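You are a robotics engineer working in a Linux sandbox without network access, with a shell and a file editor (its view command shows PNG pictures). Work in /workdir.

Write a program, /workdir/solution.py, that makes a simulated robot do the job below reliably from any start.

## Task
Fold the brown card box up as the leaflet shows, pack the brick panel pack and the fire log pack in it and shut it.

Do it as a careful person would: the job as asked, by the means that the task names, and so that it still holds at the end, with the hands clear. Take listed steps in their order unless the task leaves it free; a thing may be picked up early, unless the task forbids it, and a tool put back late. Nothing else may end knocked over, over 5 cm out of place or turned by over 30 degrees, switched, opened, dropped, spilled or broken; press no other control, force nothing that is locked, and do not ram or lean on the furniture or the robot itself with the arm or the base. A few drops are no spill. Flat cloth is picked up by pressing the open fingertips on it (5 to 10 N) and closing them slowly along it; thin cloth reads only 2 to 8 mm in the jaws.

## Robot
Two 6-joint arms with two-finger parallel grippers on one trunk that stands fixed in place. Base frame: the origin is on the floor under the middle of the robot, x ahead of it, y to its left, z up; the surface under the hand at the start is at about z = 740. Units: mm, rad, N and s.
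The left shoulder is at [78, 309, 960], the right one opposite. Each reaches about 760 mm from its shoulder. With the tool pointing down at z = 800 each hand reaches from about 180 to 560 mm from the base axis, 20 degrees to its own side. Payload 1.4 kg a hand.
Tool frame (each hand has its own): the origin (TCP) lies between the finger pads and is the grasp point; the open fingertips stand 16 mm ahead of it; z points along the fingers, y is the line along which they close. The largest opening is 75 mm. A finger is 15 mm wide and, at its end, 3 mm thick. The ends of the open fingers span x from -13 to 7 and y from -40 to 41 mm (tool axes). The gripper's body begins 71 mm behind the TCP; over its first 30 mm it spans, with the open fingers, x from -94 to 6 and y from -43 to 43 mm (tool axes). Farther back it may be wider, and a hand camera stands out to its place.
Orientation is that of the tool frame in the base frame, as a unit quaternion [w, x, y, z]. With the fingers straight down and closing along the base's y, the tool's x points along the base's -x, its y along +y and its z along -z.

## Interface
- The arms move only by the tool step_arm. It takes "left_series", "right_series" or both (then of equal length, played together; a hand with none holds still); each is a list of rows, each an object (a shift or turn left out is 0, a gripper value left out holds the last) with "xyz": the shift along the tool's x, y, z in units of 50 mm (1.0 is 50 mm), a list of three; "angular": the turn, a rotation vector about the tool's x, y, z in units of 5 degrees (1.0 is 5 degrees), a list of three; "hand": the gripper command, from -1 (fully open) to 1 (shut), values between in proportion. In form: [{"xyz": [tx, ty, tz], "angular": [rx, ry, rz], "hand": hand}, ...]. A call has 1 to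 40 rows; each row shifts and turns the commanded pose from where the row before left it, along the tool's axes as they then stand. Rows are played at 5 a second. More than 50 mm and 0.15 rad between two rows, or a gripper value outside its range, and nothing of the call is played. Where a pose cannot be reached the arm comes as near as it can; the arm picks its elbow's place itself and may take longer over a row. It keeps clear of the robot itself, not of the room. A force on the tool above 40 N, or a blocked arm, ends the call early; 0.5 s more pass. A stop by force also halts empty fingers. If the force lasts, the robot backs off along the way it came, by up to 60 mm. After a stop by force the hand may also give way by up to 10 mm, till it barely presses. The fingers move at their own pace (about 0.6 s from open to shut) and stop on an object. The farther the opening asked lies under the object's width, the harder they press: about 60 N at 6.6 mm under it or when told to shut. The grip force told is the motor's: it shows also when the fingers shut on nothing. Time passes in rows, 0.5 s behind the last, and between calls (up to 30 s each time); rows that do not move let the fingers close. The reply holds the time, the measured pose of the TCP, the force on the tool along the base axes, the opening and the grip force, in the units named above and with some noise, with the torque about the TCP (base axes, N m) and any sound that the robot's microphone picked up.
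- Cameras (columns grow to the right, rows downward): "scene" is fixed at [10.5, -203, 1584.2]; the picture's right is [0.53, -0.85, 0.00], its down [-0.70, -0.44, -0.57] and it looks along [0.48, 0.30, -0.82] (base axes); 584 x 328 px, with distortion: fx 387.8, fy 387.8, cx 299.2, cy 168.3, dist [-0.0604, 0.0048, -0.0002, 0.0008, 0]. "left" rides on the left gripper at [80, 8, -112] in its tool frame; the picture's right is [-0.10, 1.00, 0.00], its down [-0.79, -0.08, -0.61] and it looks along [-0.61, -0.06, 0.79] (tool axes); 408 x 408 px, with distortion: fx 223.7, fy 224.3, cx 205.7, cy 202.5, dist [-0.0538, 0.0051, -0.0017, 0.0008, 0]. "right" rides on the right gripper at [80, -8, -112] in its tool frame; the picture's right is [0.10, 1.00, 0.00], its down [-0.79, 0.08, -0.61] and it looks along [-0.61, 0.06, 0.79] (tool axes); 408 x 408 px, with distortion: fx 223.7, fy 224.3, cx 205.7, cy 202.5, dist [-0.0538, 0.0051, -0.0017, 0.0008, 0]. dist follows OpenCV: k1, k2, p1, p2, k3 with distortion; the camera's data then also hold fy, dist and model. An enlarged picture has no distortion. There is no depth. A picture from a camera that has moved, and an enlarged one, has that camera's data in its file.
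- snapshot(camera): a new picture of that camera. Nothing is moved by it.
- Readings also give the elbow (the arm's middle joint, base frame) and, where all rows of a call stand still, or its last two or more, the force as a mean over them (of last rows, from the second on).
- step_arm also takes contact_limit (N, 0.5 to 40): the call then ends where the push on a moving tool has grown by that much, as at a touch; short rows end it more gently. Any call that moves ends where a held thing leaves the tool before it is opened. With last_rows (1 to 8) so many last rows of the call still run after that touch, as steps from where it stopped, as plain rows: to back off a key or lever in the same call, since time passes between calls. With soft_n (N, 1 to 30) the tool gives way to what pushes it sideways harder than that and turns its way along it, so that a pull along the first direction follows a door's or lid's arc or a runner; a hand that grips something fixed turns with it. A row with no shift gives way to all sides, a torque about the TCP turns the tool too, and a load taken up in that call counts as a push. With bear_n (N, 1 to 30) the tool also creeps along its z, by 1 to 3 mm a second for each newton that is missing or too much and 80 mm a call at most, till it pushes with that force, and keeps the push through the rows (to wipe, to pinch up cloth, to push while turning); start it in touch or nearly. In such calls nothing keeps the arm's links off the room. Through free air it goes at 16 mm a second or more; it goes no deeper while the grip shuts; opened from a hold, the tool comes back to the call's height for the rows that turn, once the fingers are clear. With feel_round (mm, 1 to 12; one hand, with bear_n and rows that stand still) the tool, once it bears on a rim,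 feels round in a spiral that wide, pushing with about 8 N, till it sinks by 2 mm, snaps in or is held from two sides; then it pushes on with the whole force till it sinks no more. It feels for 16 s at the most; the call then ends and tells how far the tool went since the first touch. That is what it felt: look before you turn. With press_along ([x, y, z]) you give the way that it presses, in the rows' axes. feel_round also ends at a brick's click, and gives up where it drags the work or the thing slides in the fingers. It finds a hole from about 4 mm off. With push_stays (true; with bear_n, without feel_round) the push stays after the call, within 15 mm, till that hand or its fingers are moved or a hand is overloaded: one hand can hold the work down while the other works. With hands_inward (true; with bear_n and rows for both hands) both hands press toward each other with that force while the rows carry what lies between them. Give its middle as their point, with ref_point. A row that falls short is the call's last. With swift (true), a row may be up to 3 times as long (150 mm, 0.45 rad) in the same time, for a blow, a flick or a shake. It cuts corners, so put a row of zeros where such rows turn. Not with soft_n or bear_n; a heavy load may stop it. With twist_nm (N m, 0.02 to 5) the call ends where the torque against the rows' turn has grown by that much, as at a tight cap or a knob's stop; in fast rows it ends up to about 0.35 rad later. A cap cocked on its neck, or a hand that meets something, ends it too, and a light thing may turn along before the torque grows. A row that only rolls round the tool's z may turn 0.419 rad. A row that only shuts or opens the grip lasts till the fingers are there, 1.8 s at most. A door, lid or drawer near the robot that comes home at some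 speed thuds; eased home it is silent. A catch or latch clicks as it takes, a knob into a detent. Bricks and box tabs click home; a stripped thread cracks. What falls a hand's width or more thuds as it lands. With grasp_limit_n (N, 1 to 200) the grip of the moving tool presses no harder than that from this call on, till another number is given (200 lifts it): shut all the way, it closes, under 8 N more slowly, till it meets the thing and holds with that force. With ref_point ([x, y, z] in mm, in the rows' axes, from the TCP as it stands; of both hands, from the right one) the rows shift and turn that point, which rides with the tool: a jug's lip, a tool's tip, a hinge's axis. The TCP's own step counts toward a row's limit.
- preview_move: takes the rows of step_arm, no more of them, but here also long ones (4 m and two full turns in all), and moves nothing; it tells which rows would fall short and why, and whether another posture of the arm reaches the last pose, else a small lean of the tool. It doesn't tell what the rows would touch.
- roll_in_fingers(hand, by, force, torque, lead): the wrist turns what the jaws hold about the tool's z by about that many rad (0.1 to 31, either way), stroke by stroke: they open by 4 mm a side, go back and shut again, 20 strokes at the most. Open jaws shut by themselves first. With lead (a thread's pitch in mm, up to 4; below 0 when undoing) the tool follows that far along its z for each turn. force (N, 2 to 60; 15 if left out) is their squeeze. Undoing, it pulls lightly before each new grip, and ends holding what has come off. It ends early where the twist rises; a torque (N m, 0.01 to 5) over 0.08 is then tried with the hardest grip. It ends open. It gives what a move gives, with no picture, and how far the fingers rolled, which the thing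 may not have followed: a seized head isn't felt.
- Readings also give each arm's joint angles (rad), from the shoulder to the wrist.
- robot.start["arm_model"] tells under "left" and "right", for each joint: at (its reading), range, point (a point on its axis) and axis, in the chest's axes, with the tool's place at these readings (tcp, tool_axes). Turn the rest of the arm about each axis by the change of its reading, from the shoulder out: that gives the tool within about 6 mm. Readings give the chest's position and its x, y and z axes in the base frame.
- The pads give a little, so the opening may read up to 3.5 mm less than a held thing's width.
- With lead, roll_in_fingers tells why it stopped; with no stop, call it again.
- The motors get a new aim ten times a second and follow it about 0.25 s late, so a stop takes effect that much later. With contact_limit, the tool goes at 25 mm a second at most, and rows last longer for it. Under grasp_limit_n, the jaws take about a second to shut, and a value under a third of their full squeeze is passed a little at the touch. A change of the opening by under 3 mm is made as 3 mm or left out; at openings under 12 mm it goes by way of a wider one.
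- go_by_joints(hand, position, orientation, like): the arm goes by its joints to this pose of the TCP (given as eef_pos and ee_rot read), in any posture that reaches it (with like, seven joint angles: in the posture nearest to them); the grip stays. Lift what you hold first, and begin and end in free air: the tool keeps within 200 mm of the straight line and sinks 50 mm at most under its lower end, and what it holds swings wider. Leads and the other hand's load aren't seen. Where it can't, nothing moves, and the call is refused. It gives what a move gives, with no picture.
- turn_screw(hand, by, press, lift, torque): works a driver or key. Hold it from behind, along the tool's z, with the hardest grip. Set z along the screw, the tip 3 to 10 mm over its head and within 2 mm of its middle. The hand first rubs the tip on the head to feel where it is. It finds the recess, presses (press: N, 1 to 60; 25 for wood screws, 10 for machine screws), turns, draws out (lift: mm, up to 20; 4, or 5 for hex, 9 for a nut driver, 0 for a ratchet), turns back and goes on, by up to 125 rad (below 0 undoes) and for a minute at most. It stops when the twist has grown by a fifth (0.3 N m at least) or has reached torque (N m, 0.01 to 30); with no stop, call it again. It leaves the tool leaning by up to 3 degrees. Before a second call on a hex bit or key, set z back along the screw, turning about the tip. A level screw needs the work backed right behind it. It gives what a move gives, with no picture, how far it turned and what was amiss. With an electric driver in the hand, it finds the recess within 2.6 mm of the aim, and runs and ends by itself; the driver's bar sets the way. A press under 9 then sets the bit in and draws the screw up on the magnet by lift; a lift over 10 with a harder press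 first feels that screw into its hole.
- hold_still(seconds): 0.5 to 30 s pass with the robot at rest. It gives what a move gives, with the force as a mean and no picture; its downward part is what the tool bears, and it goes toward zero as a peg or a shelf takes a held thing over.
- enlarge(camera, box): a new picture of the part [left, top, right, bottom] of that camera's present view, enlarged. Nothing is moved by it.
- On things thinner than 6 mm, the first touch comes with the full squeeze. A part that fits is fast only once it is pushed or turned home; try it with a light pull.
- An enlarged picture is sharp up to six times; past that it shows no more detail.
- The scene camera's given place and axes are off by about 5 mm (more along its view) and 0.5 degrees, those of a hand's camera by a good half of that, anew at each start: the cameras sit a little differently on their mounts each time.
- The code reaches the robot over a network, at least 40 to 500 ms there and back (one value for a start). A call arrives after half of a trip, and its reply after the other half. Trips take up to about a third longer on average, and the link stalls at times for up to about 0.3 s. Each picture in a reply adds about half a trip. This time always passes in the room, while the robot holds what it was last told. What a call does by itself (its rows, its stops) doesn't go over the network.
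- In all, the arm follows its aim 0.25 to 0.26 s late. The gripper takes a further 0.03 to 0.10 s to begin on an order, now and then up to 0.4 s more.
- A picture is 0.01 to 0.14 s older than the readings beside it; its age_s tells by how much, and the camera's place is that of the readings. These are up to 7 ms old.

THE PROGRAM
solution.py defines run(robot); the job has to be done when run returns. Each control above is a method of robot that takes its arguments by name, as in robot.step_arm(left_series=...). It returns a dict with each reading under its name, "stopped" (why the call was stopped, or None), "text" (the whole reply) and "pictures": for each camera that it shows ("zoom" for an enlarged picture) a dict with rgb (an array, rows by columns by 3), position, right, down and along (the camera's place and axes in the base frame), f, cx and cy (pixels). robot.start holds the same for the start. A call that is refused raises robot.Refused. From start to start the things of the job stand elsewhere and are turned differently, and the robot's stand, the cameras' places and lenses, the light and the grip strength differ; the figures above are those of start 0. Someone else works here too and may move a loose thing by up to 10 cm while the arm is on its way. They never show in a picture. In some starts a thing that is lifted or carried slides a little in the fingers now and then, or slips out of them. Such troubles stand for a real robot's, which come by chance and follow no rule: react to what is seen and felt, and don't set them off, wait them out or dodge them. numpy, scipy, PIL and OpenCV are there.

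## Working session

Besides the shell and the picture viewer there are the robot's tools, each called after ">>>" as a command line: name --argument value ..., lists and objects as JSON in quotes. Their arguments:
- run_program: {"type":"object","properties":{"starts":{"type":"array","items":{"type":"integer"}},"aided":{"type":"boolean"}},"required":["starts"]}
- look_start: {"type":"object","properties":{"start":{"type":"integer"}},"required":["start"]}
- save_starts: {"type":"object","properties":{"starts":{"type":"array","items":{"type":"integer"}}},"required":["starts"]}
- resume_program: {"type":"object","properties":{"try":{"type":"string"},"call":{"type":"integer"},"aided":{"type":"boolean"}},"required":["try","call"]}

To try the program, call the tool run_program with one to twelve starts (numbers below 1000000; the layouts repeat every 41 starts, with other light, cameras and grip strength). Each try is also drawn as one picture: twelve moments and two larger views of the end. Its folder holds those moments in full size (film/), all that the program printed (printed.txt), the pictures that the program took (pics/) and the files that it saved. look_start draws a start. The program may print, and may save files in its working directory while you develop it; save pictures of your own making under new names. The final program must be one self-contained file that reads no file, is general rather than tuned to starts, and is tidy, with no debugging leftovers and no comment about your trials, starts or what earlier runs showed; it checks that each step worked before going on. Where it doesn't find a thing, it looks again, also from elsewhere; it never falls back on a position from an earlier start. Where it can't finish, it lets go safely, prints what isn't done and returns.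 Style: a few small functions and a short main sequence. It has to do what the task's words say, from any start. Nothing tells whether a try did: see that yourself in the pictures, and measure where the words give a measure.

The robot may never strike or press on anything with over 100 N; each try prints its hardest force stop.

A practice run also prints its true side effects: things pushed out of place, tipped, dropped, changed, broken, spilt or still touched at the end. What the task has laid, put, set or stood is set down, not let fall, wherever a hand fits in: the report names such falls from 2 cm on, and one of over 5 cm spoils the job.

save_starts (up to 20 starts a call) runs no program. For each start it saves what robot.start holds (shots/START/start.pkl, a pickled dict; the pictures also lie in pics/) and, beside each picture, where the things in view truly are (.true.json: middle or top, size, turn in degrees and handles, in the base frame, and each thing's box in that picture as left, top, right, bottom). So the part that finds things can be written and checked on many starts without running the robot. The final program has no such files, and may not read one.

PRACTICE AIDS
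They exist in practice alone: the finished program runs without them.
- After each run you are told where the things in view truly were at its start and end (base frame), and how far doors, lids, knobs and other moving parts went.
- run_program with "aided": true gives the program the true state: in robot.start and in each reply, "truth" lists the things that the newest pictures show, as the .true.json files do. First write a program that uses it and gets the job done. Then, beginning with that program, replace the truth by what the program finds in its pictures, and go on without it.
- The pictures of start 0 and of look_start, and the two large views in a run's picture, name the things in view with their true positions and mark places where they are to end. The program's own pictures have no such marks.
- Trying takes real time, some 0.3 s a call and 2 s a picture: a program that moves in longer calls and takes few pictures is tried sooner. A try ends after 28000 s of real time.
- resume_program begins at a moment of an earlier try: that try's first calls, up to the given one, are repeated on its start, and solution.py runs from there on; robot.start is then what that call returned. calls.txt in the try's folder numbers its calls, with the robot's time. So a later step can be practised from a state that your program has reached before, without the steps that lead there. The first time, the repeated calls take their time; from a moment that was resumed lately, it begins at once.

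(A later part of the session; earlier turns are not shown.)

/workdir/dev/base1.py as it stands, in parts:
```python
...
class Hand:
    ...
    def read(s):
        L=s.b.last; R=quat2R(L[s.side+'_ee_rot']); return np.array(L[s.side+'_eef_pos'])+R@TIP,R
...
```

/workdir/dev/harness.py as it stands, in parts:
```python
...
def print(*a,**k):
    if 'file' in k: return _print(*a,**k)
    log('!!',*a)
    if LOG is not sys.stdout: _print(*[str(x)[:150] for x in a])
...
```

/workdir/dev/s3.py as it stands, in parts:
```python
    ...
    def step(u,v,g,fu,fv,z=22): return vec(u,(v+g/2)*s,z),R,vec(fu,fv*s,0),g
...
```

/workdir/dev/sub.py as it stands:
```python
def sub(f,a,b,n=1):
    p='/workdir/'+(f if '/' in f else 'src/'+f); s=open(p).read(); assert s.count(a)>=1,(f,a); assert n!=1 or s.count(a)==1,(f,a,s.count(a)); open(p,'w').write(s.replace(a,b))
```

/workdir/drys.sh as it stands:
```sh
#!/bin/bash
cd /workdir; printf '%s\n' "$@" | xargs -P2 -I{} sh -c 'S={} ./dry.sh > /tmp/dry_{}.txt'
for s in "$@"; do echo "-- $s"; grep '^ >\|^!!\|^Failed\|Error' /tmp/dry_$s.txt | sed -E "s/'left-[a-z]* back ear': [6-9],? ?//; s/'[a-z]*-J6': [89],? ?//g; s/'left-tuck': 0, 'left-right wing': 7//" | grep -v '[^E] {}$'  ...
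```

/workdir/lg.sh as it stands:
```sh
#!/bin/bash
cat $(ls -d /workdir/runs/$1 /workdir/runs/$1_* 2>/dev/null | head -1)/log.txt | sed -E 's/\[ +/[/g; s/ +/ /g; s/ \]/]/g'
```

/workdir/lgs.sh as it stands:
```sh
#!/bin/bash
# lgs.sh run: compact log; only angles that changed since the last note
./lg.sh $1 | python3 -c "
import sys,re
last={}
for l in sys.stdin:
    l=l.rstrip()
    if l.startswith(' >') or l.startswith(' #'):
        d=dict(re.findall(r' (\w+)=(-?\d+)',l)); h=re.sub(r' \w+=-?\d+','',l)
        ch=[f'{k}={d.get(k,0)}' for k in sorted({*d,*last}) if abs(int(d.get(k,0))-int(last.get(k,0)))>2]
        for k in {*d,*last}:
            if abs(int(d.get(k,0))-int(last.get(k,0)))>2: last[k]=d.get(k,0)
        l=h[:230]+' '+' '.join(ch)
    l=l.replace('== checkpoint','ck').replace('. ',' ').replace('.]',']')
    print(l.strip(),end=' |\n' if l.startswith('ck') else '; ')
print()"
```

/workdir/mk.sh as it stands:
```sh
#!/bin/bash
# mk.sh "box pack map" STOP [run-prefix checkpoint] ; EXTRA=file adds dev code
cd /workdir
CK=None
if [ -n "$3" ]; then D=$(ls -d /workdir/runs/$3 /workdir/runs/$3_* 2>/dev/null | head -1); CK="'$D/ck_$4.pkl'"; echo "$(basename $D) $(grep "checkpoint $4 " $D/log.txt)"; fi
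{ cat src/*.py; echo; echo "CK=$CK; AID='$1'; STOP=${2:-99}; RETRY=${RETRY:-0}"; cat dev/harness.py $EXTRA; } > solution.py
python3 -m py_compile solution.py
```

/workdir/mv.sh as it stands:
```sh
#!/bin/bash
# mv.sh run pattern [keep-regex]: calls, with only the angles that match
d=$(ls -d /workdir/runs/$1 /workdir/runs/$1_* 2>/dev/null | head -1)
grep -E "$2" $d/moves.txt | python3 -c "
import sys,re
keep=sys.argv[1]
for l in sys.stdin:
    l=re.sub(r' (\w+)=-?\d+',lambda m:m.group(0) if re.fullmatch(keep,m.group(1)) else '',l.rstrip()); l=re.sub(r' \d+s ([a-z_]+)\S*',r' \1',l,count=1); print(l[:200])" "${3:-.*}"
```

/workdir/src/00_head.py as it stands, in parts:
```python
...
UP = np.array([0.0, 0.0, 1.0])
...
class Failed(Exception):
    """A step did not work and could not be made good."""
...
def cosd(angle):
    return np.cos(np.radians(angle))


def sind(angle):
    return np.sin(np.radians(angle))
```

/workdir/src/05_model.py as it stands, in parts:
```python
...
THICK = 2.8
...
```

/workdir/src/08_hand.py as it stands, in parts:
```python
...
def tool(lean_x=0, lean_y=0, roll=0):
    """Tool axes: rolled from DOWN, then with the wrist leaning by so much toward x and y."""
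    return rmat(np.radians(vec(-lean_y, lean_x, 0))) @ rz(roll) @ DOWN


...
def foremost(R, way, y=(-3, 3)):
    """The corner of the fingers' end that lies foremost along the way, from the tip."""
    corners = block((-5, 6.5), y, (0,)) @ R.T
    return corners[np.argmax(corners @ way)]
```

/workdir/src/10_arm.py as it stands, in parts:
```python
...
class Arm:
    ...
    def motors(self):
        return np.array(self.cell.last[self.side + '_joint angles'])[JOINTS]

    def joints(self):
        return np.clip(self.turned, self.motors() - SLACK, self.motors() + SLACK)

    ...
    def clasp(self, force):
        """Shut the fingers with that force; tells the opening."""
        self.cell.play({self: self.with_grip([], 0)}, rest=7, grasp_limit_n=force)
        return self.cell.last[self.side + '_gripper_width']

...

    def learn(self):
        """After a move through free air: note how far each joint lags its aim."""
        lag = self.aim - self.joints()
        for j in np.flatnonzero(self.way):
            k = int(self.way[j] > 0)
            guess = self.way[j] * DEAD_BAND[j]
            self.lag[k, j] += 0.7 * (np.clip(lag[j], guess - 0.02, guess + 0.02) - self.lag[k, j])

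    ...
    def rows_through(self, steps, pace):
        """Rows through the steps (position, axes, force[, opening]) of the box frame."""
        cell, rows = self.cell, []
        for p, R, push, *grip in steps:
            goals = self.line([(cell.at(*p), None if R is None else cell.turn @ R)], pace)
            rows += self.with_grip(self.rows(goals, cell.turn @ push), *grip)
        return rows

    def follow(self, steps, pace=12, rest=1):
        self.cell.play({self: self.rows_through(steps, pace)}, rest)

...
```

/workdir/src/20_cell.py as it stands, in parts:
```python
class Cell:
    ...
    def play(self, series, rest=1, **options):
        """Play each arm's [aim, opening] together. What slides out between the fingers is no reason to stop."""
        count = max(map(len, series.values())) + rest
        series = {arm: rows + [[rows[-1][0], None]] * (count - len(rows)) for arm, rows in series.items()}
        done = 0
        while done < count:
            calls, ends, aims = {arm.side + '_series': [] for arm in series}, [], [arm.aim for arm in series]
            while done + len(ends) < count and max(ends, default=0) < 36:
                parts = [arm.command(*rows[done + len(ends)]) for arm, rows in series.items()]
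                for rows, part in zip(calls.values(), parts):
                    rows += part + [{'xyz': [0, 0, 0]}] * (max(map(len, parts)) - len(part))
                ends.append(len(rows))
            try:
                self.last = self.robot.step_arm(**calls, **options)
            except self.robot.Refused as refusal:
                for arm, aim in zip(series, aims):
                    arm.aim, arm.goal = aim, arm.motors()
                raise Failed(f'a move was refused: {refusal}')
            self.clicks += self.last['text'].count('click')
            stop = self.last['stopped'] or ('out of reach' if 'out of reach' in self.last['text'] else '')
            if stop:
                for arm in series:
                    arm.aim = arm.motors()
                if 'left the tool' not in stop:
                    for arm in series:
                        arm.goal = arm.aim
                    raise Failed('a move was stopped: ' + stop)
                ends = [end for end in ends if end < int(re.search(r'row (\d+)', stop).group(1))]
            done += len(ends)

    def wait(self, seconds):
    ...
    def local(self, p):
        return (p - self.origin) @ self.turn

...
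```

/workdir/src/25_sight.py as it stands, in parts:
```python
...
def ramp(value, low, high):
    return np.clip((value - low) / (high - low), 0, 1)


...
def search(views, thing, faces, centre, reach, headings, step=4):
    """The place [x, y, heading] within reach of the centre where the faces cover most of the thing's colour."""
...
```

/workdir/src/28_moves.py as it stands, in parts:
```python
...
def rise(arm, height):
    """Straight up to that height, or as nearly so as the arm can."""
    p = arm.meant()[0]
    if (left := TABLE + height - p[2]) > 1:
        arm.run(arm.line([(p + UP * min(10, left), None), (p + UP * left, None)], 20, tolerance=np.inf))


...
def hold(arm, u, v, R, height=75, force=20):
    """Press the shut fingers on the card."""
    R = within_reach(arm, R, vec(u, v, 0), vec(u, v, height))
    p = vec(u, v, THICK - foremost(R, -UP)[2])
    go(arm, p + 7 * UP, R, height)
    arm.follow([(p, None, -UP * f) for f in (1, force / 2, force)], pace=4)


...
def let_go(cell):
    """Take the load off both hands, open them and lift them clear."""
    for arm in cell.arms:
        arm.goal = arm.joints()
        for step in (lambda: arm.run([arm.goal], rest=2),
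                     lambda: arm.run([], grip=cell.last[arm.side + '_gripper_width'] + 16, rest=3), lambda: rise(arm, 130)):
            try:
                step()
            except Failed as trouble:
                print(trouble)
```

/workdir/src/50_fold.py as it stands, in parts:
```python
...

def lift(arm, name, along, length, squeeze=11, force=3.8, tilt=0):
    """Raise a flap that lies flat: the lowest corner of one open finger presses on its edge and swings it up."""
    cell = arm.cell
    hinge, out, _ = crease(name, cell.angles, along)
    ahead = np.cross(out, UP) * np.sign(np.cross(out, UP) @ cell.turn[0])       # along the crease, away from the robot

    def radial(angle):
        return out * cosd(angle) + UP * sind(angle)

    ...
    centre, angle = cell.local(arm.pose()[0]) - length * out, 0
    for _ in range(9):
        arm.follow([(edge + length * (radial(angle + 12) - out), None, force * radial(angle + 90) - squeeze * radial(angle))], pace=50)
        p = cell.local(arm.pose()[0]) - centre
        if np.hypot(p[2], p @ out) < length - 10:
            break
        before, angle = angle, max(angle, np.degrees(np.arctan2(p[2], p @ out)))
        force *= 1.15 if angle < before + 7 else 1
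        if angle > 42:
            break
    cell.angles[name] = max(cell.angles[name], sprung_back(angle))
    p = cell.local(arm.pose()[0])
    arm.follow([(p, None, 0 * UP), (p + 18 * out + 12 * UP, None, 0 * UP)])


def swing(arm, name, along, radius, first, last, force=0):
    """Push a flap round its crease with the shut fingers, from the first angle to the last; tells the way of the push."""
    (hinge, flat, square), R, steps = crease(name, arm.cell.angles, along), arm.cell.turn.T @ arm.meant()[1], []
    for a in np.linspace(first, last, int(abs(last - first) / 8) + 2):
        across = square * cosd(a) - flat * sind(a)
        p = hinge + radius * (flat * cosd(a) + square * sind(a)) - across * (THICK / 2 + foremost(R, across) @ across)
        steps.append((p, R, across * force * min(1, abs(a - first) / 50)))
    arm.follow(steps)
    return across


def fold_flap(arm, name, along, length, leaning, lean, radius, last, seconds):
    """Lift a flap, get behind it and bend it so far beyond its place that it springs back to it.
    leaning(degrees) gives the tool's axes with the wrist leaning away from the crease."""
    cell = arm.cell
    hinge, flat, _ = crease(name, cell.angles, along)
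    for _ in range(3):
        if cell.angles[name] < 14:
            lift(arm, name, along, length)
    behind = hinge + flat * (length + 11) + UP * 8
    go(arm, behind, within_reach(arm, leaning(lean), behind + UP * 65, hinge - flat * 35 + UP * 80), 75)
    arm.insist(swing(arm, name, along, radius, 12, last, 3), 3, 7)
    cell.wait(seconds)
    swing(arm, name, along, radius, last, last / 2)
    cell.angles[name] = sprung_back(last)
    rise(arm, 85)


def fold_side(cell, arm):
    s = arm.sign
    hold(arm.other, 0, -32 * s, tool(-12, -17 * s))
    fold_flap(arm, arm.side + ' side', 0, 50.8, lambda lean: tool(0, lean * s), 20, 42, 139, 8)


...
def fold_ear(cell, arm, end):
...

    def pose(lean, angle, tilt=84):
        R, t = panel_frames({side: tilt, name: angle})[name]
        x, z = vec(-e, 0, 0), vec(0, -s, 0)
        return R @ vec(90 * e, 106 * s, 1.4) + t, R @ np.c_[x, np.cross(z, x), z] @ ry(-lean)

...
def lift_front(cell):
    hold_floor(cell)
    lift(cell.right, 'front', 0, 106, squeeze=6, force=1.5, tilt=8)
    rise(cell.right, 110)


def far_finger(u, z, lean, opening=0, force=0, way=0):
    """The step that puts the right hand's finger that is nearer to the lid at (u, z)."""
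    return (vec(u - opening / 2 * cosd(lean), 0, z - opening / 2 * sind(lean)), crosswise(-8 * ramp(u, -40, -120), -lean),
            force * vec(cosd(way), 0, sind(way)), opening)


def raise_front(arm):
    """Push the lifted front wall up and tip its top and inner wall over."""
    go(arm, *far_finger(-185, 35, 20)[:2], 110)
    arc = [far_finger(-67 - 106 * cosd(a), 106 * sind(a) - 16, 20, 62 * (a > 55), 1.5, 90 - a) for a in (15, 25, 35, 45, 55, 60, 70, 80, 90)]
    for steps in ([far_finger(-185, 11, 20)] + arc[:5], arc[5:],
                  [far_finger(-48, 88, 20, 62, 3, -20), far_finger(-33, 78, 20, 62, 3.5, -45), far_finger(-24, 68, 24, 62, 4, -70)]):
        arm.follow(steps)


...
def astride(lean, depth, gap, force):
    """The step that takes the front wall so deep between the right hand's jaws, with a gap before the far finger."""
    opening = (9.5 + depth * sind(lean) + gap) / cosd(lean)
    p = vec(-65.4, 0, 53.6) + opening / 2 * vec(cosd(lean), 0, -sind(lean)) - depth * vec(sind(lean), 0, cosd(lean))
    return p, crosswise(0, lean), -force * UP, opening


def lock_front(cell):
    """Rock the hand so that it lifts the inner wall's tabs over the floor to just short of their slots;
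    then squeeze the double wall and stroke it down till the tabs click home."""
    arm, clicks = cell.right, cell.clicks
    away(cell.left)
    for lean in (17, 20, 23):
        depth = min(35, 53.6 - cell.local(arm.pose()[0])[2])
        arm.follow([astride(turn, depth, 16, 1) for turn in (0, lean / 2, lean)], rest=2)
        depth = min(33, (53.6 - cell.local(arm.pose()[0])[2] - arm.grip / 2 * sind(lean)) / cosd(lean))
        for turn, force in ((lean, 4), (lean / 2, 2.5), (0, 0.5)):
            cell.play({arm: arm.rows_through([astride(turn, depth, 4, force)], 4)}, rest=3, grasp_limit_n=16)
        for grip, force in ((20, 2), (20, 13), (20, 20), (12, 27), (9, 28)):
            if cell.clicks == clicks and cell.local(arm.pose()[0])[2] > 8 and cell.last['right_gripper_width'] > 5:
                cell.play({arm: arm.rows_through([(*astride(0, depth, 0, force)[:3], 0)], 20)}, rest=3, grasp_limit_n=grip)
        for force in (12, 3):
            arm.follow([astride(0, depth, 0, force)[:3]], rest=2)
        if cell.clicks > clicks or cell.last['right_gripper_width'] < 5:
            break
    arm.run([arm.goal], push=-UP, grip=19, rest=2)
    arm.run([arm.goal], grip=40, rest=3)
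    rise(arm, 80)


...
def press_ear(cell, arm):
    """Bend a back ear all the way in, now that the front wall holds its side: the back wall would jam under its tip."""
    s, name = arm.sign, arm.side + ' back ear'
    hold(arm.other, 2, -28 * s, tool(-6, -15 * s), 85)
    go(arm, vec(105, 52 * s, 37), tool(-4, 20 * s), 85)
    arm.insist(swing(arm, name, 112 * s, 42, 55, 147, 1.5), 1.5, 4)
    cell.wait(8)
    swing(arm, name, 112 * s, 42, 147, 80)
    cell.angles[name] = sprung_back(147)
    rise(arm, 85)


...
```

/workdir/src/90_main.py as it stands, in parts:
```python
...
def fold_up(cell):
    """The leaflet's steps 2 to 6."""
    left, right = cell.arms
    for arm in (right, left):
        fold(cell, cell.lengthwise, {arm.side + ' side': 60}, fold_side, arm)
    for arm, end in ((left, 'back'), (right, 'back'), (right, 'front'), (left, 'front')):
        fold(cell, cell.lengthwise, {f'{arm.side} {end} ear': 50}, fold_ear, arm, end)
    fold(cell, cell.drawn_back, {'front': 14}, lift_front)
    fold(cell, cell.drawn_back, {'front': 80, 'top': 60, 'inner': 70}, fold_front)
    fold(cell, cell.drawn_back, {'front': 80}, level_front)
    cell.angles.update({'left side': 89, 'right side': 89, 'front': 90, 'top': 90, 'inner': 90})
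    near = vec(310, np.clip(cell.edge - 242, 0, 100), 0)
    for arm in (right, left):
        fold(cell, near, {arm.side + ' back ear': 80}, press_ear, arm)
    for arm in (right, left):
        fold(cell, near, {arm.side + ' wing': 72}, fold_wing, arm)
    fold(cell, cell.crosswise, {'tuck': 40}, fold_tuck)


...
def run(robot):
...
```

```bash
cd /workdir && grep -n "out of reach" runs/066_start17/moves.txt | cut -c1-600 | head; sed -n 1,200p dev/fake.py
```

```text
516:#587 1212s hold<press_ear R[-2.9 -33.5 1.6] e[-4.9 -5.4 -2.7] w0.0 box(306,-1;0) front=89 inner=89 LBE=84 LFE=90 LS=89 RBE=95 RFE=90 RS=89 top=90 right hand out of reach, approached as far as the arm can: row 4 (row 4: the arm would meet the robot's body; short by 9.0 mm and 0.035 rad)
_rows=Arm.rows
def rows_(self,goals,push=None):
    self.__dict__.setdefault('_t',[]).extend(goals); return _rows(self,goals,push)
Arm.rows=rows_; Arm.trace=property(lambda s:s.__dict__.setdefault('_t',[])); Arm.learn=lambda s:None
class Fake:
    class Refused(Exception): pass
    def __init__(s,start,cell=None):
        s.start=start; s.r={k:v for k,v in (cell.last if cell else start).items() if k!='pictures'}; s.r['text']=''; s.r['stopped']=None
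        s.arms={k:Arm(None,k,start) for k in('left','right')}
        s.aim={k:(getattr(cell,k).aim.copy() if cell else a.rest.copy()) for k,a in s.arms.items()}
        for a in s.arms.values(): a.truly=a.fk
    def step_arm(s,**kw):
        r=dict(s.r); c=s.spy.cell; s.g={k:r[k+'_gripper_width'] for k in s.arms}
        for A in c.arms:
            if not hasattr(A,'now'): A.now=A.goal
        n=max(len(kw.get(k+'_series') or []) for k in s.arms)
        G={A.side:A.trace[:] for A in c.arms}
        for i in range(max(map(len,G.values()))):
            for A in c.arms:
                if i<len(G[A.side]): A.now=G[A.side][i]
                s.g[A.side]=A.grip
            clearance(s)
        for A in c.arms: A.trace.clear()
        for k,a in s.arms.items():
            rows=kw.get(k+'_series') or []
            assert len(rows)<=40
            q=np.array(r[k+'_joint angles'])
            for row in rows:
                p,R=a.fk(s.aim[k])[:2]; p=p-R@TIP; d=np.array(row.get('xyz',[0,0,0]))*50; w=np.radians(np.array(row.get('angular',[0,0,0]))*5)
                assert np.linalg.norm(d)<=50 and np.linalg.norm(w)<=0.15,(d,w)
                p,R=p+R@d,R@rmat(w); s.aim[k],m=a.ik(p+R@TIP,R,s.aim[k],0)
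                if m>1: log('FAKE miss',k,m)
                q[JOINTS]=getattr(c,k).goal
                if 'hand' in row: r[k+'_gripper_width']=round((1-row['hand'])*37.5,1)
            r[k+'_joint angles']=list(q)
        r['time']+=0.5+0.2*max(len(kw.get(k+'_series') or []) for k in s.arms); s.r=r
        return r
    def hold_still(s,**kw): return s.r
    def snapshot(s,camera): return dict(s.r,pictures={camera:s.start['pictures'][camera]})
    def enlarge(s,camera,box): return dict(s.r,pictures={'zoom':s.start['pictures'][camera]})
from scipy.spatial import cKDTree
def cloud(opening):
    rng=np.random.default_rng(0); P=[]
    for S in hand_solids(opening)+[block((60,108),(-30,30),(-112,-160)),block((-20,80),(-8,8),(-140,-160))]:
        for i in range(len(S)):
            for j in range(i): P.append(np.linspace(S[i],S[j],int(np.linalg.norm(S[i]-S[j])/7)+2))
    return np.vstack(P)
_cl={}
def body(a,q,g):
    g=int(round(g/5)*5)
    if g not in _cl: _cl[g]=cloud(g)
    p,R,pts,_=a.truly(q); H=_cl[g]@R.T+p
    links=np.vstack([np.linspace(pts[i],pts[i+1],12) for i in (1,2,3)]+[np.linspace(pts[4],p+R@vec(-44,0,-150),5)])
    return H,_cl[g],links
def guard(H,L,s):
    own=np.vstack([L[:12],np.linspace(vec(60,300*s,830),vec(60,300*s,960),6)])
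    return min(np.hypot(np.maximum(H[:,0]-148,0),np.maximum(H[:,2]-828,0)).min()-32,cKDTree(own).query(H)[0].min()-90)
def boxcloud(c):
    P=[];N=[]
    for n,(R,t) in panel_frames(c.angles).items():
        o=np.array(PANELS[n][3],float); E=np.vstack([np.linspace(a,b,int(np.linalg.norm(a-b)/4)+2) for a,b in zip(o,np.roll(o,-1,0))]); E=np.vstack([E,(E+E.mean(0))/2])
        P.append((np.c_[E,np.full(len(E),1.4)]@R.T+t)@c.turn.T+c.origin); N+=[n]*len(E)
    return np.vstack(P),N
RODS={0:(555,-309),1:(455,-209),2:(555,-359),3:(505,-309),4:(505,-259),5:(555,-309),6:(505,-309),7:(505,-259),8:(555,-309),9:(455,-209),10:(555,-209),11:(555,-359),12:(505,-209),13:(555,-159),14:(555,-259),15:(505,-309),16:(505,-159),17:(605,-359),18:(505,-259),19:(455,-209)}
_n=int(re.search(r'start(\d+)',CK).group(1)) if CK else int(os.environ.get('S',0))
WORST={}; ROD=vec(*RODS[_n])
REC=[]
def clearance(f):
    c=f.spy.cell
    if not getattr(c,'found',0) and not CK or os.environ.get('QUICK'): return
    if 'shift' in [x.function for x in __import__('inspect').stack(0)] and f.g['right']<5: return
    B={a.side:body(a,a.now,f.g[a.side]) for a in c.arms}; os.environ.get('REC') and REC.append((B,boxcloud(c)[0]))
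    (H1,_,L1),(H2,_,L2)=B.values(); t1,t2=cKDTree(H1),cKDTree(H2)
    d={'hands':min(t1.query(H2)[0].min(),t1.query(L2)[0].min()-36,t2.query(L1)[0].min()-36,cKDTree(L1).query(L2)[0].min()-72)}
    P,N=boxcloud(c); T=cKDTree(P)
    for k,(H,loc,L) in B.items():
        hi=loc[:,2]<-55; dd,ii=T.query(H[hi]); j=dd.argmin(); d[f'{k}{"cam" if loc[hi][j,0]>20 else ""}-{N[ii[j]]}']=dd[j]
        fi=(loc[:,2]>=-55)&(loc[:,2]<-14); dd,ii=T.query(H[fi]); j=dd.argmin(); d[f'{k}finger-{N[ii[j]]}']=dd[j]+7
        d[k+'-table']=H[hi,2].min()-TABLE
        d[k+'-guard']=guard(H,L,1 if k=='left' else -1)+10
        rod=np.linspace(vec(*ROD,745),vec(*ROD,926),20); t=cKDTree(rod); d[k+'-rod']=min(t.query(H)[0].min()-8,t.query(L)[0].min()-44)
    for a in c.arms: d[a.side+'-J6']=np.degrees(np.minimum(a.now-a.limits[:,0],a.limits[:,1]-a.now)).min()+5
    d['box-rod']=np.abs(P[:,:2]-ROD).max(1).min()-28
    for k,v in d.items():
        if v<WORST.get(k,999): WORST[k]=v; WHERE[k]=(c.right if 'right-' in k or k=='hands' else c.left).truly((c.right if 'right-' in k or k=='hands' else c.left).now)[0],[x.function for x in __import__('inspect').stack(0)][4:9]
WHERE={}
def best_hold(c,other,since,us,vs,lx=range(-30,31,10),ly=range(-40,41,10),rolls=range(-90,91,30),top=4):
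    w='left' if other.side=='right' else 'right'; rec=REC[since:]
    tH=cKDTree(np.vstack([b[w][0][::3] for b,_ in rec])); tL=cKDTree(np.vstack([b[w][2] for b,_ in rec])); tB=cKDTree(np.vstack([p for _,p in rec[::5]])); out=[]
    nominal=rz(90*round(c.heading/90)).T
    for u in us:
      for v in vs:
        for a in [(x,y,r) for x in lx for y in ly for r in rolls]:
            R=c.turn@nominal@tool(*a); p=c.at(u,v,3); H=_cl[0][::5]@R.T+p; hi=_cl[0][::5,2]<-25
            d=(tH.query(H,distance_upper_bound=70)[0].min(),tB.query(H[hi],distance_upper_bound=40)[0].min())
            out.append((min(d[0],60,2*d[1])-0.15*np.hypot(*a[:2])-0.02*abs(a[2]),u,v,a,d))
    out.sort(key=lambda o:-o[0]); n=0
    for sc,u,v,a,d in out:
        R=c.turn@nominal@tool(*a); p=c.at(u,v,3)
        if not other.reaches([(p,R),(p+UP*90,R)]): continue
        q=other.ik(p,R,other.rest)[0]; H,_,L=body(other,q,0)
        dl=min(tL.query(H)[0].min()-36,tH.query(L)[0].min()-36,tL.query(L)[0].min()-72); foot=guard(H,L,other.sign)
        if dl<20 or foot<8: continue
        log('   HOLD',other.side,u,v,a,np.round(d),round(dl),round(foot)); n+=1
        if n>=top: break
_note=note
def note(c,s):
    w={k:int(v) for k,v in WORST.items() if v<(25 if k=='hands' else 4 if 'finger' in k else 10) and ('finger' not in k or os.environ.get('FING'))}; WORST.clear()
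    if w or s.startswith('DONE'): log('  >',s,w,*[WHERE[k] for k in w if 'rod' in k or k=='hands' or 'guard' in k])
_Spy=Spy
class Spy(_Spy):
    def __init__(s,r): super().__init__(r); r.spy=s
import json,glob
_st=pickle.load(open(f'/workdir/shots/{_n}/start.pkl','rb'))
_st['truth']=[t for f in glob.glob(f'/workdir/shots/{_n}/pics/*.true.json') for t in json.load(open(f))['things']]+[dict(name='brass tie rod',centre=[*ROD,836])]
Arm.clasp=(lambda old:lambda s,f:(old(s,f),{12:45}.get(f,3))[1])(Arm.clasp)
_put=put_in
def put_in(c,name,v): _put(c,name,v); c.packs[name]=np.r_[c.at(3,v,0)[:2],c.heading]
os.chdir('/tmp'); run(Fake(_st,thaw(None,CK) if CK else None))
```

```bash
cd /workdir && cp -r src src_old2 && cat > /tmp/e.py <<'EOF'
exec(open('dev/sub.py').read())
# 1: out of reach
sub('20_cell.py','''            stop = self.last['stopped'] or ('out of reach' if 'out of reach' in self.last['text'] else '')
            if stop:
                for arm in series:
                    arm.aim = arm.motors()
                if 'left the tool' not in stop:
                    for arm in series:
                        arm.goal = arm.aim
                    raise Failed('a move was stopped: ' + stop)
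                ends = [end for end in ends if end < int(re.search(r'row (\\d+)', stop).group(1))]
            done += len(ends)
''','''            stop = self.last['stopped']
            if stop or 'out of reach' in self.last['text']:
                row = re.search(r'row (\\d+)', stop or self.last['text'])
                done += sum(end < int(row.group(1)) for end in ends) if row else len(ends) - 1
                for arm, rows in series.items():
                    arm.aim = arm.motors() if stop else rows[min(done, count - 1)][0]
                if not stop or 'left the tool' not in stop:
                    raise Failed('a move was stopped: ' + (stop or 'out of reach'))
            else:
                done += len(ends)
''')
sub('20_cell.py','''                    arm.aim, arm.goal = aim, arm.motors()
''','''                    arm.aim = aim
''')
sub('28_moves.py','''                     lambda: arm.run([], grip=cell.last[arm.side + '_gripper_width'] + 16, rest=3), lambda: rise(arm, 130)):
            try:
                step()
            except Failed as trouble:
                print(trouble)
''','''                     lambda: arm.run([], grip=cell.last[arm.side + '_gripper_width'] + 16, rest=3),
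                     lambda: rise(arm, 130), arm.start_afresh):
            try:
                step()
            except (Failed, cell.robot.Refused) as trouble:
                arm.goal = arm.joints()
                print(trouble)
''')
sub('10_arm.py','''    def learn(self):
''','''    def start_afresh(self):
        """In free air: make the commanded pose the measured one, since after a stop it is not known for sure."""
        last, here = self.cell.last, self.motors()
        self.cell.last = self.cell.robot.go_by_joints(hand=self.side, position=last[self.side + '_eef_pos'],
                                                      orientation=last[self.side + '_ee_rot'], like=last[self.side + '_joint angles'])
        self.aim, self.goal = here, self.motors()

    def learn(self):
''')
# 2
sub('50_fold.py',"hold(arm.other, 2, -28 * s, tool(-6, -15 * s), 85)","hold(arm.other, 100, -45 * s, tool(-10, -17 * s), 85)")
# 3
sub('50_fold.py',"p = hinge + radius * (flat * cosd(a) + square * sind(a)) - across * (THICK / 2 + foremost(R, across) @ across)\n        steps.append((p, R, across",
 "p = hinge + (radius - 8 * ramp(a, 125, 80)) * (flat * cosd(a) + square * sind(a))\n        steps.append((p - across * (THICK / 2 + foremost(R, across) @ across), R, across")
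# 4
sub('50_fold.py',"def lift(arm, name, along, length, squeeze=11, force=3.8, tilt=0):","def lift(arm, name, along, length, squeeze=11, force=3.8, tilt=0, enough=42):")
sub('50_fold.py',"if angle > 42:","if angle > enough:")
sub('50_fold.py',"squeeze=6, force=1.5, tilt=8)","squeeze=6, force=1.5, tilt=8, enough=50)")
sub('50_fold.py',"[far_finger(-185, 11, 20)] + arc[:5]","[far_finger(-185, 8, 20)] + arc[:5]")
sub('90_main.py',"{'front': 14}","{'front': 10}")
EOF
python3 /tmp/e.py; ./mv.sh 066_start2 'lift<lift_front' 'front|top|inner' | cut -c1-150 | head -48;  ./mv.sh 066_start2 'fold_flap|insist' 'LS|RS' | sed -n 1,40p | grep -v 'lift<' | cut -c1-150 | head -12
```

```text
#417 go R[-159.2 -5.7 4.] e[-0.9 3.4 -4.7] w40.1 box(373,-75;89) front=1
#421 lift R[-159.3 -7. 3.6] e[-1. 2.1 -0.1] w39.9 box(373,-75;89) front=1
#422 lift R[-156.2 -6.6 3.6] e[-4.9 2.4 -0.] w40.5 box(373,-75;89) front=1
#423 lift R[-155.7 -6.7 3.5] e[-4.4 2.3 -0.1] w40.1 box(373,-75;89) front=1
#424 lift R[-153.7 -7.4 3.8] e[-2.4 1.7 0.2] w40.6 box(373,-75;89) front=1
#425 lift R[-147.2 -7.7 28.4] e[1.8 1.3 2.8] w40.6 box(373,-75;90) front=8 inner=6 top=6
#426 lift R[-137.1 -8. 51.6] e[3.5 1.1 1.8] w40.5 box(373,-75;90) front=16 inner=11 top=13
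#427 lift R[-120.4 -7.5 74.3] e[5.9 1.6 2.4] w40.4 box(373,-75;90) front=29 inner=14 top=15
#428 lift R[-140.5 -7. 87.3] e[-2. 0.5 0.9] w40.1 box(373,-75;90) front=9
#442 go R[-159.2 -6. 8.2] e[-0.9 3. -0.6] w41.2 box(373,-75;90) front=5
#447 lift R[-158.5 -11.4 4.3] e[-0.2 -2.4 0.6] w41.1 box(373,-75;90) front=2
#448 lift R[-149.8 -10.3 4.9] e[1.5 -1.2 0.6] w41.5 box(373,-75;90) front=3
#449 lift R[-150.8 -9.9 4.] e[0.5 -0.9 -0.3] w41.2 box(373,-75;90) front=3
#450 lift R[-149.1 -9.5 4.2] e[2.2 -0.5 -0.2] w41.7 box(373,-75;90) front=3
#451 lift R[-145.9 -10.9 30.9] e[3.1 -1.8 4.5] w39.3 box(373,-75;90) front=16 inner=1 top=1
#452 lift R[-135.4 -11.1 54.5] e[4.7 -2.1 2.8] w39.2 box(373,-75;90) front=25 inner=6 top=6
#453 lift R[-118.3 -10.4 74.7] e[7.5 -1.4 1.4] w39.0 box(373,-75;90) front=35 inner=10 top=11
#454 lift R[-137.7 -10.9 85.8] e[-1.4 -0.5 -0.8] w38.8 box(373,-75;90) front=11
#468 go R[-157.5 -5.7 8.5] e[0.8 3.3 -0.2] w39.9 box(373,-75;90) front=5
#471 lift R[-159.3 -9.2 3.7] e[-1.1 -0.3 -0.1] w39.8 box(373,-75;90) front=2 top=-1
#472 lift R[-153.6 -10. 4.] e[-2.3 -1.1 0.4] w40.1 box(373,-75;90) front=2 top=-1
#473 lift R[-153.1 -9. 3.8] e[-1.9 -0. 0.1] w39.9 box(373,-75;90) front=2 top=-1
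#474 lift R[-151.4 -10.4 4.2] e[-0.2 -1.4 0.6] w40.3 box(373,-75;90) front=2 top=-1
#475 lift R[-147.3 -10.7 29.9] e[1.6 -1.7 4.2] w40.3 box(373,-75;90) front=15
#476 lift R[-136.8 -11.2 54.7] e[3.7 -2.2 4.4] w40.1 box(373,-75;90) front=25 inner=5 top=5
#477 lift R[-118.9 -11.3 74.8] e[6.4 -2.3 1.7] w40.1 box(373,-75;90) front=36 inner=9 top=10
#478 lift R[-139.3 -11. 87.2] e[-2.4 0.3 0.3] w39.9 box(373,-75;90) front=11
#494 go R[-159.8 -9. 9.3] e[-1.5 -0. 0.5] w39.9 box(372,-74;90) front=6
#497 lift R[-158.6 -6.5 3.4] e[-0.3 2.4 -0.3] w39.9 box(372,-74;90) front=2 top=-1
#498 lift R[-155.1 -7. 3.7] e[-3.8 2. 0.3] w40.3 box(372,-74;90) front=1 top=-1
#499 lift R[-154.9 -6.3 3.3] e[-3.7 2.7 -0.1] w40.0 box(372,-74;90) front=1 top=-1
#500 lift R[-153. -7.4 3.8] e[-1.8 1.6 0.4] w40.5 box(372,-74;90) front=1 top=-1
#501 lift R[-146.4 -7.4 29.3] e[2.6 1.5 3.8] w40.5 box(372,-74;90) front=15
#502 lift R[-136.2 -7.6 54.3] e[4. 1.4 3.8] w40.4 box(372,-74;90) front=24 inner=6 top=6
#503 lift R[-116.3 -8.1 74.8] e[8.3 0.9 1.2] w40.1 box(372,-74;90) front=37 inner=10 top=11
#504 lift R[-136. -6.9 86.6] e[-1.6 1.2 -0.2] w39.9 box(372,-74;90) front=13
#227 go R[-7.7 -115.3 5.5] e[-4.4 -1.2 -2.4] w39.6 box(399,-10;4)
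#231 lift R[-2.3 -115.6 1.7] e[1.1 -1.5 -1.1] w39.5 box(399,-10;4)
#232 lift R[-2.1 -106.8 2.8] e[1.2 0.3 1.] w40.0 box(399,-10;4)
#233 lift R[-3. -106.7 1.8] e[0.4 0.4 0.1] w39.6 box(399,-10;4)
#234 lift R[-1.9 -104.1 3.5] e[1.4 3. 1.7] w40.7 box(399,-10;4)
#235 lift R[-1.1 -101.9 16.6] e[2.3 4.1 4.3] w40.6 box(399,-10;4) RS=15
#236 lift R[-1. -98.3 26.8] e[2.4 3.2 1.8] w40.6 box(399,-10;4) RS=27
#237 lift R[-0.8 -90.6 39.] e[2.5 4.9 5.] w40.5 box(399,-10;4) RS=43
#238 lift R[0.8 -106.6 50.8] e[1.6 2. -0.2] w39.6 box(399,-10;4) RS=19
#239 rise R[-0.7 -106.9 73.6] e[0.2 1.7 -1.4] w39.6 box(399,-10;4) RS=19
#240 travel R[2.1 -139.2 73.7] e[2.1 -0.9 -1.3] w0.0 box(399,-10;4) RS=19
#241 go R[1. -138.7 8.5] e[1. -0.4 -0.9] w0.0 box(399,-10;4) RS=19
```

```bash
cd /workdir && cat > /tmp/e.py <<'EOF'
exec(open('dev/sub.py').read())
sub('50_fold.py',"hold(arm.other, 0, -32 * s, tool(-12, -17 * s))","hold(arm.other, 0, -32 * s, tool(-12, -14 * s))")
sub('50_fold.py',"20, 42, 139, 8)","20, 42, 150, 8)")
sub('50_fold.py',"last, 3), 3, 7)","last, 3), 3, 9)")
sub('50_fold.py',"def pose(lean, angle, tilt=84):","def pose(lean, angle, tilt=85):")
EOF
python3 /tmp/e.py; sed -i 's/^    def hold_still(s,\*\*kw): return s.r/    def hold_still(s,**kw): return s.r\n    def go_by_joints(s,**kw): return s.r/' dev/fake.py; ./mk.sh "box pack map" 99; time ./drys.sh 0 1 9 13
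```

```text
-- 0
 > calibrate {'hands': 23} (array([383.7, 62.5, 835.]), ['run', 'rise', 'post', 'away', 'looks_at_blank'])
 > lift left side {'right-right side': 9}
 > fold_side left {'right-right side': 9}
 > fold_ear left back {'right-right side': 9, 'right-right front ear': 9}
 > fold_ear right back {'right-right front ear': 9, 'left-left front ear': 9}
 > fold_ear right front {'left-left front ear': 9}
 > DONE {}
-- 1
 > lift left side {'right-right side': 9}
 > fold_side left {'right-right side': 9}
 > fold_ear left back {'right-right side': 9, 'right-right front ear': 9}
 > fold_ear right back {'right-right front ear': 9, 'left-left front ear': 9}
 > fold_ear right front {'left-left front ear': 9}
 > lock_front {'hands': 24} (array([330. , -27.2, 763.1]), ['run', 'travel', 'post', 'away', 'lock_front'])
 > DONE {}
-- 9
 > calibrate {'hands': 21} (array([380.9, 96.1, 810.]), ['run', 'travel', 'looks_at_blank', 'calibrate', 'g'])
 > lift left side {'right-right side': 9}
 > fold_side left {'right-right side': 9}
 > fold_ear left back {'right-right side': 9, 'right-right front ear': 9}
 > fold_ear right back {'right-right front ear': 9, 'left-left front ear': 9}
 > fold_ear right front {'left-left front ear': 9}
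 > lock_front {'hands': 24} (array([330. , -27.2, 763.1]), ['run', 'travel', 'post', 'away', 'lock_front'])
 > DONE {}
-- 13
 > lift left side {'right-right side': 9}
 > fold_side left {'right-right side': 9}
 > fold_ear left back {'right-right side': 9, 'right-right front ear': 9}
 > fold_ear right back {'right-right front ear': 9, 'left-left front ear': 9}
 > fold_ear right front {'left-left front ear': 9}
 > lift left wing {'right-right wing': 9}
 > fold_wing left {'right-right wing': 9}
 > shift {'right-right wing': 9}
 > DONE {}
real	3m3.109s
user	5m46.792s
sys	0m0.984s
```

```bash
cd /workdir && RETRY=3 ./mk.sh "" 12 066_start1 1
```

```text
066_start1 == checkpoint 1 call 224 406s
```

>>> resume_program --try "066_start1" --call 224 --aided true

```text
start 1: the program ran to its end; ended at 1105 s after 338 calls; force stops 0; side effects: none; picture: runs/067_start1/film.png
truly, at the start (base frame, mm): brown card box middle [319.0, 97.0, 741.0], turned -76.0 degrees; brick panel pack middle [478.0, -90.0, 748.0], turned 90.0 degrees; brown card box inside top [321.0, 98.0, 743.0], turned -76.0 degrees; fire log pack middle [566.0, -95.0, 748.0], turned 38.0 degrees; brown card box left side middle [295.0, 197.0, 741.0], turned to -0.0 degrees (shut 90.0, open 0.0); brown card box left back ear middle [381.0, 218.0, 741.0], turned to 0.0 degrees (shut 90.0, open 0.0); brown card box back wall middle [406.0, 119.0, 741.0], turned to -0.0 degrees (shut 90.0, open 0.0); brown card box left front ear middle [207.0, 175.0, 741.0], turned to -0.0 degrees (shut 90.0, open 0.0); brown card box left lid wing middle [469.0, 228.0, 741.0], turned to 0.0 degrees (shut 90.0, open 0.0); stair tread middle [434.0, -642.0, 773.0], turned -94.0 degrees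; brown card box lid middle [488.0, 139.0, 741.0], turned to -0.0 degrees (shut 90.0, open 0.0); brown card box front wall middle [232.0, 76.0, 741.0], turned to -0.0 degrees (shut 90.0, open 0.0); stair tread middle [433.0, -320.0, 773.0], turned 96.0 degrees; stair floor board middle [525.0, -480.0, 771.0], turned -90.0 degrees; stair tread middle [500.0, -638.0, 773.0], turned -85.0 degrees; brown card box wall top middle [204.0, 69.0, 741.0], turned to -0.0 degrees (shut 90.0, open 0.0)
truly, at the end (base frame, mm): brown card box middle [320.0, 75.0, 742.0], turned -90.0 degrees; brick panel pack middle [327.0, -387.0, 748.0], turned 48.0 degrees; brown card box inside top [322.0, 75.0, 743.0], turned -90.0 degrees; fire log pack middle [294.0, -280.0, 748.0], turned 19.0 degrees; brass tie rod middle [457.0, -210.0, 836.0], turned 90.0 degrees; brown card box left side middle [321.0, 152.0, 767.0], turned to 89.2 degrees (shut 90.0, open 0.0); brown card box right side middle [320.0, -2.0, 767.0], turned to 89.3 degrees (shut 90.0, open 0.0); brown card box wall top middle [259.0, 75.0, 792.0], turned to 90.6 degrees (shut 90.0, open 0.0); brown card box left back ear middle [379.0, 123.0, 767.0], turned to 93.6 degrees (shut 90.0, open 0.0); brown card box right back ear middle [378.0, 26.0, 767.0], turned to 96.1 degrees (shut 90.0, open 0.0); brown card box inner wall middle [263.0, 75.0, 767.0], turned to 88.6 degrees (shut 90.0, open 0.0); brown card box front wall middle [256.0, 75.0, 767.0], turned to 89.4 degrees (shut 90.0, open 0.0); brown card box back wall middle [410.0, 74.0, 741.0], turned to -0.0 degrees (shut 90.0, open 0.0); brown card box left lid wing middle [498.0, 165.0, 742.0], turned to 0.5 degrees (shut 90.0, open 0.0); brown card box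 right lid wing middle [497.0, -17.0, 742.0], turned to 0.5 degrees (shut 90.0, open 0.0); brown card box lid middle [495.0, 74.0, 742.0], turned to 0.2 degrees (shut 90.0, open 0.0)
truly, parts that move: brown card box left side turns from 90 (shut) to 0 (open) degrees: -0 at the start, -0 to 146 on the way, 89.2 at the end; brown card box left back ear turns from 90 (shut) to 0 (open) degrees: 0 at the start, -27.3 to 157 on the way, 93.6 at the end; brown card box back wall turns from 90 (shut) to 0 (open) degrees: -0 at the start, -1.1 to 1.3 on the way, -0 at the end; brown card box left front ear turns from 90 (shut) to 0 (open) degrees: -0 at the start, -27.3 to 149.6 on the way, 89.6 at the end; brown card box left lid wing turns from 90 (shut) to 0 (open) degrees: 0 at the start, 0 to 0.5 on the way, 0.5 at the end; brown card box lid turns from 90 (shut) to 0 (open) degrees: -0 at the start, -0.2 to 0.9 on the way, 0.2 at the end; brown card box front wall turns from 90 (shut) to 0 (open) degrees: -0 at the start, -0 to 90.8 on the way, 89.4 at the end; brown card box wall top turns from 90 (shut) to 0 (open) degrees: -0 at the start, -0 to 98.4 on the way, 90.6 at the end
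```

```bash
cd /workdir && ./lgs.sh 067_start1 | cut -c1-700; ./mv.sh 067_start1 'raise_front|roll_front|lock_front|level_front' 'front|top|inner|LS|RS' | grep -v 'travel\|settle' | cut -c1-150
```

```text
> lift right side #238 box(385,62;5) RS=32; > fold_side right #253 box(385,62;5) RBE=-5 RFE=-5 RS=85; box v1 0.88 d[-3.8 5.5 -0.1] RS=82/85; ck 2 call 260 476s |
> lift left side #277 box(385,61;5) LS=19; > fold_side left #287 box(385,61;5) LBE=-12 LFE=-12 LS=86; box v2 0.88 d[-4 3.9 -0.9] LS=82/86; ck 3 call 294 544s |
> fold_ear left back #309 box(385,61;5) LBE=83; box v3 0.88 d[-3.4 4.4 -0.6] LBE=81/83; ck 4 call 316 597s |
> fold_ear right back #332 box(385,61;5) RBE=83; box v4 0.88 d[-3.9 5.4 -0.6] RBE=87/83; ck 5 call 339 652s |
> fold_ear right front #354 box(385,61;5) RFE=89; box v5 0.88 d[-4.9 5.5 -0.9] RFE=90/89; ck 6 call 361 710s |
> fold_ear left front #378 box(385,62;4) LFE=89; box v6 0.89 d[-4 4.4 0.1] LFE=90/89; ck 7 call 385 770s |
> shift #398 box(336,25;90); box v7 0.87 d[4 4 0.5]; > lift front #426 box(336,25;90) front=14 top=6; > lift_front #427 box(336,25;90); box v8 0.86 d[5 3 0.2] front=18/14; ck 8 call 433 854s |
> roll_front #453 box(336,25;90) LS=90 RS=90 front=90 inner=42 top=97; > lock_front #476 box(334,19;91) inner=98 top=81; box v9 0.84 d[5.5 4.5 -0.8] front=86/90 top=90/81 inner=90/98; ck 9 call 482 944s |
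> level_front #494 box(334,19;91) inner=89 top=91; box v10 0.84 d[4.6 5.4 -0.2] front=87/89; ck 10 call 500 972s |
> shift #513 box(320,75;0); box v11 0.88 d[-4.1 4.9 -0.8]; > press_ear right #534 box(320,75;0) RBE=96; box v12 0.88 d[-4.6 4.4 -0.8] RBE=96/96; ck 11 call 541 1057s |
> press_ear left #555 box(320,75;0) LBE=94; box v13 0.89 d[-4.6 4.4 -0.8] LBE=92/94; ck 12 call 562 1104s |
stopped; 
#438 hold L[10.7 34.1 1.2] e[4.7 2. -2.8] w0.0 box(336,25;90) front=14 LS=86 RS=85 top=6
#440 go R[-185.8 2.8 33.8] e[-0.8 2.8 -1.2] w0.0 box(336,25;90) front=14 LS=86 RS=85 top=6
#444 raise_front R[-128.1 -4.1 71.6] e[-0.3 -4.1 0.8] w0.0 box(336,25;90) front=42 inner=7 LS=86 RS=85 top=16
#445 raise_front R[-95.4 -3.3 80.3] e[0.8 -3.3 0.9] w62.0 box(336,25;90) front=84 inner=6 LS=86 RS=85 top=14
#446 raise_front R[-57.3 -1.1 53.6] e[-5. -1.1 -1.8] w62.0 box(336,25;90) front=91 inner=13 LS=86 RS=85 top=60
#447 roll_front R[-54.5 -1.2 47.] e[-1.3 -1.2 1.6] w59.3 box(336,25;90) front=91 inner=12 LS=86 RS=86 top=71
#448 roll_front R[-54.9 -1.5 39.] e[-1.7 -1.5 1.2] w59.3 box(336,25;90) front=91 inner=15 LS=88 RS=88 top=81
#449 roll_front R[-53. -0.2 28.9] e[1.3 -0.2 -2.7] w54.2 box(336,25;90) front=91 inner=17 LS=90 RS=90 top=97
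#450 roll_front R[-58.6 -0.2 21.8] e[-1.9 -0.1 -4.5] w47.6 box(336,25;90) front=90 inner=36 LS=91 RS=91 top=98
#451 roll_front R[-60.6 0. 20.5] e[-1.7 0. -3.3] w42.9 box(336,25;90) front=90 inner=45 LS=91 RS=91 top=98
#452 roll_front R[-60.8 -0.1 19.7] e[-0.1 -0.1 -2.7] w39.4 box(336,25;90) front=90 inner=48 LS=91 RS=91 top=98
#453 roll_front R[-52.3 -1.4 24.4] e[4.9 -1.4 1.3] w32.4 box(336,25;90) front=90 inner=42 LS=90 RS=90 top=97
#456 lock_front R[-50.1 -2.4 23.9] e[6.8 -2.4 3.1] w35.5 box(338,32;91) front=89 inner=54 LS=90 RS=90 top=97
#457 lock_front R[-52.4 -2.5 23.4] e[9.9 -2.5 -2.6] w27.7 box(338,33;90) front=90 inner=69 LS=90 RS=89 top=91
#458 lock_front R[-52.1 -3.5 24.9] e[8.4 -3.5 -2.1] w20.7 box(338,32;91) front=90 inner=73 LS=89 RS=89 top=88
#459 lock_front R[-55.8 -1.3 26.1] e[2.8 -1.3 -1.9] w16.4 box(337,29;91) front=89 inner=82 LS=89 RS=89 top=84
#460 lock_front R[-56.3 -2.7 26.] e[4.4 -2.7 -2.] w15.2 box(337,29;91) front=89 inner=86 LS=89 RS=89 top=81
#461 lock_front R[-57.3 -1.6 23.4] e[3.4 -1.6 -4.6] w15.2 box(337,29;91) front=89 inner=86 LS=89 RS=89 top=81
#462 lock_front R[-57.3 -1.6 22.3] e[3.3 -1.6 -5.7] w15.2 box(337,29;91) front=89 inner=86 LS=89 RS=89 top=81
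#463 lock_front R[-56.6 -1. 14.9] e[4.1 -1. -13.2] w16.8 box(337,29;91) front=89 inner=87 LS=89 RS=89 top=81
#464 lock_front R[-55.3 -1.5 8.] e[5.4 -1.5 -20.] w18.3 box(337,29;91) front=89 inner=87 LS=89 RS=89 top=81
#465 lock_front R[-57.5 -0.6 11.1] e[3.2 -0.6 -16.9] w17.9 box(336,27;91) front=89 inner=88 LS=89 RS=89 top=80
#466 lock_front R[-62.9 4.7 17.2] e[-2.3 4.7 -10.8] w17.6 box(330,22;91 tilt2) front=89 inner=90 LS=89 RS=89 top=78
#467 lock_front R[-54.4 -1.1 13.8] e[4.3 -1.1 -0.1] w40.2 box(335,30;90) front=88 inner=77 LS=88 RS=88 top=80
#468 lock_front R[-57.3 -1.6 13.1] e[7. -1.6 -5.] w26.9 box(336,32;91) front=90 inner=99 LS=89 RS=89 top=72
#469 lock_front R[-60. 0.1 11.5] e[1.5 0.1 -7.9] w20.7 box(335,32;90) front=90 inner=99 LS=89 RS=89 top=80 heard: click, click | stopped in row 5 (rig
#470 lock_front R[-64.8 -1.5 9.3] e[-3.3 -1.5 -10.1] w20.7 box(335,26;90) front=90 inner=99 LS=89 RS=89 top=80
#471 lock_front R[-62.9 -0.8 15.7] e[-4.2 -0.8 -4.9] w12.1 box(334,24;91) front=90 inner=98 LS=89 RS=89 top=81
#472 lock_front R[-69.8 -0.7 4.8] e[-9.2 -0.7 -15.9] w12.1 box(334,18;91) front=90 inner=98 LS=89 RS=89 top=81
#473 lock_front R[-67.4 -0.4 12.6] e[-6.8 -0.4 -8.] w12.1 box(334,19;91) front=90 inner=98 LS=89 RS=89 top=81
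#474 lock_front R[-67.4 1. 14.2] e[-6.7 1. -6.4] w18.7 box(334,19;91) front=90 inner=98 LS=89 RS=89 top=81
#475 lock_front R[-67.6 1.3 15.9] e[-7. 1.3 -4.7] w39.8 box(334,19;91) front=90 inner=98 LS=89 RS=89 top=81
#476 rise R[-64.8 -1.6 76.3] e[-4.2 -1.6 -3.7] w39.8 box(334,19;91) front=90 inner=98 LS=89 RS=89 top=81
#485 go R[-58.2 -1.5 59.8] e[-0.7 -1.5 -1.2] w12.1 box(334,19;91) front=90 inner=98 LS=89 RS=89 top=81
#490 level_front R[-58.6 1. 54.5] e[-1.1 1. 1.5] w0.0 box(334,19;91) front=90 inner=97 LS=89 RS=89 top=82
#491 level_front R[-58.2 2.2 52.8] e[-0.6 2.2 -0.2] w0.0 box(334,19;91) front=90 inner=94 LS=89 RS=89 top=85
#492 level_front R[-57.2 2.8 51.2] e[0.4 2.8 -1.8] w0.0 box(334,19;91) front=90 inner=89 LS=89 RS=89 top=90
#493 level_front R[-59.1 4.4 49.] e[-1.6 4.4 -4.] w0.0 box(334,19;91) front=90 inner=89 LS=89 RS=89 top=90
#494 level_front R[-58.7 0.8 66.1] e[-1.2 0.8 -0.9] w0.0 box(334,19;91) front=89 inner=89 LS=89 RS=89 top=91
```

```bash
cd /workdir && cat > /tmp/e.py <<'EOF'
exec(open('dev/sub.py').read())
s=open('src/50_fold.py').read()
a=s.index("    for lean in (17, 20, 23):"); b=s.index("    arm.run([arm.goal], push=-UP, grip=19")
new='''    for lean in (19, 21, 23, 23):
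        arm.follow([astride(turn, 35, 16, 2.5) for turn in (0, lean / 2, lean)], rest=2)
        depth = min(33, (53.6 - cell.local(arm.pose()[0])[2] - arm.grip / 2 * sind(lean)) / cosd(lean))
        for turn, force in ((lean, 4), (lean / 2, 3), (0, 2)):
            cell.play({arm: arm.rows_through([astride(turn, depth, 4, force)], 4)}, rest=3, grasp_limit_n=16)
        if cell.clicks > clicks or arm.clasp(12) < 11.5:
            break
    for grip, force in ((10, 8), (10, 15), (10, 22), (7, 22)):
        if cell.clicks == clicks and cell.local(arm.pose()[0])[2] > 8:
            cell.play({arm: arm.rows_through([(*astride(0, depth, 0, force)[:3], 0)], 20)}, rest=3, grasp_limit_n=grip)
    arm.follow([astride(0, depth, 0, force)[:3] for force in ((12, 6, 3) if arm.load @ arm.load > 4e-3 else (3,))], rest=2)
'''
open('src/50_fold.py','w').write(s[:a]+new+s[b:])
EOF
python3 /tmp/e.py; RETRY=0 ./mk.sh "" 10 067_start1 8
```

```text
067_start1 == checkpoint 8 call 433 854s
```

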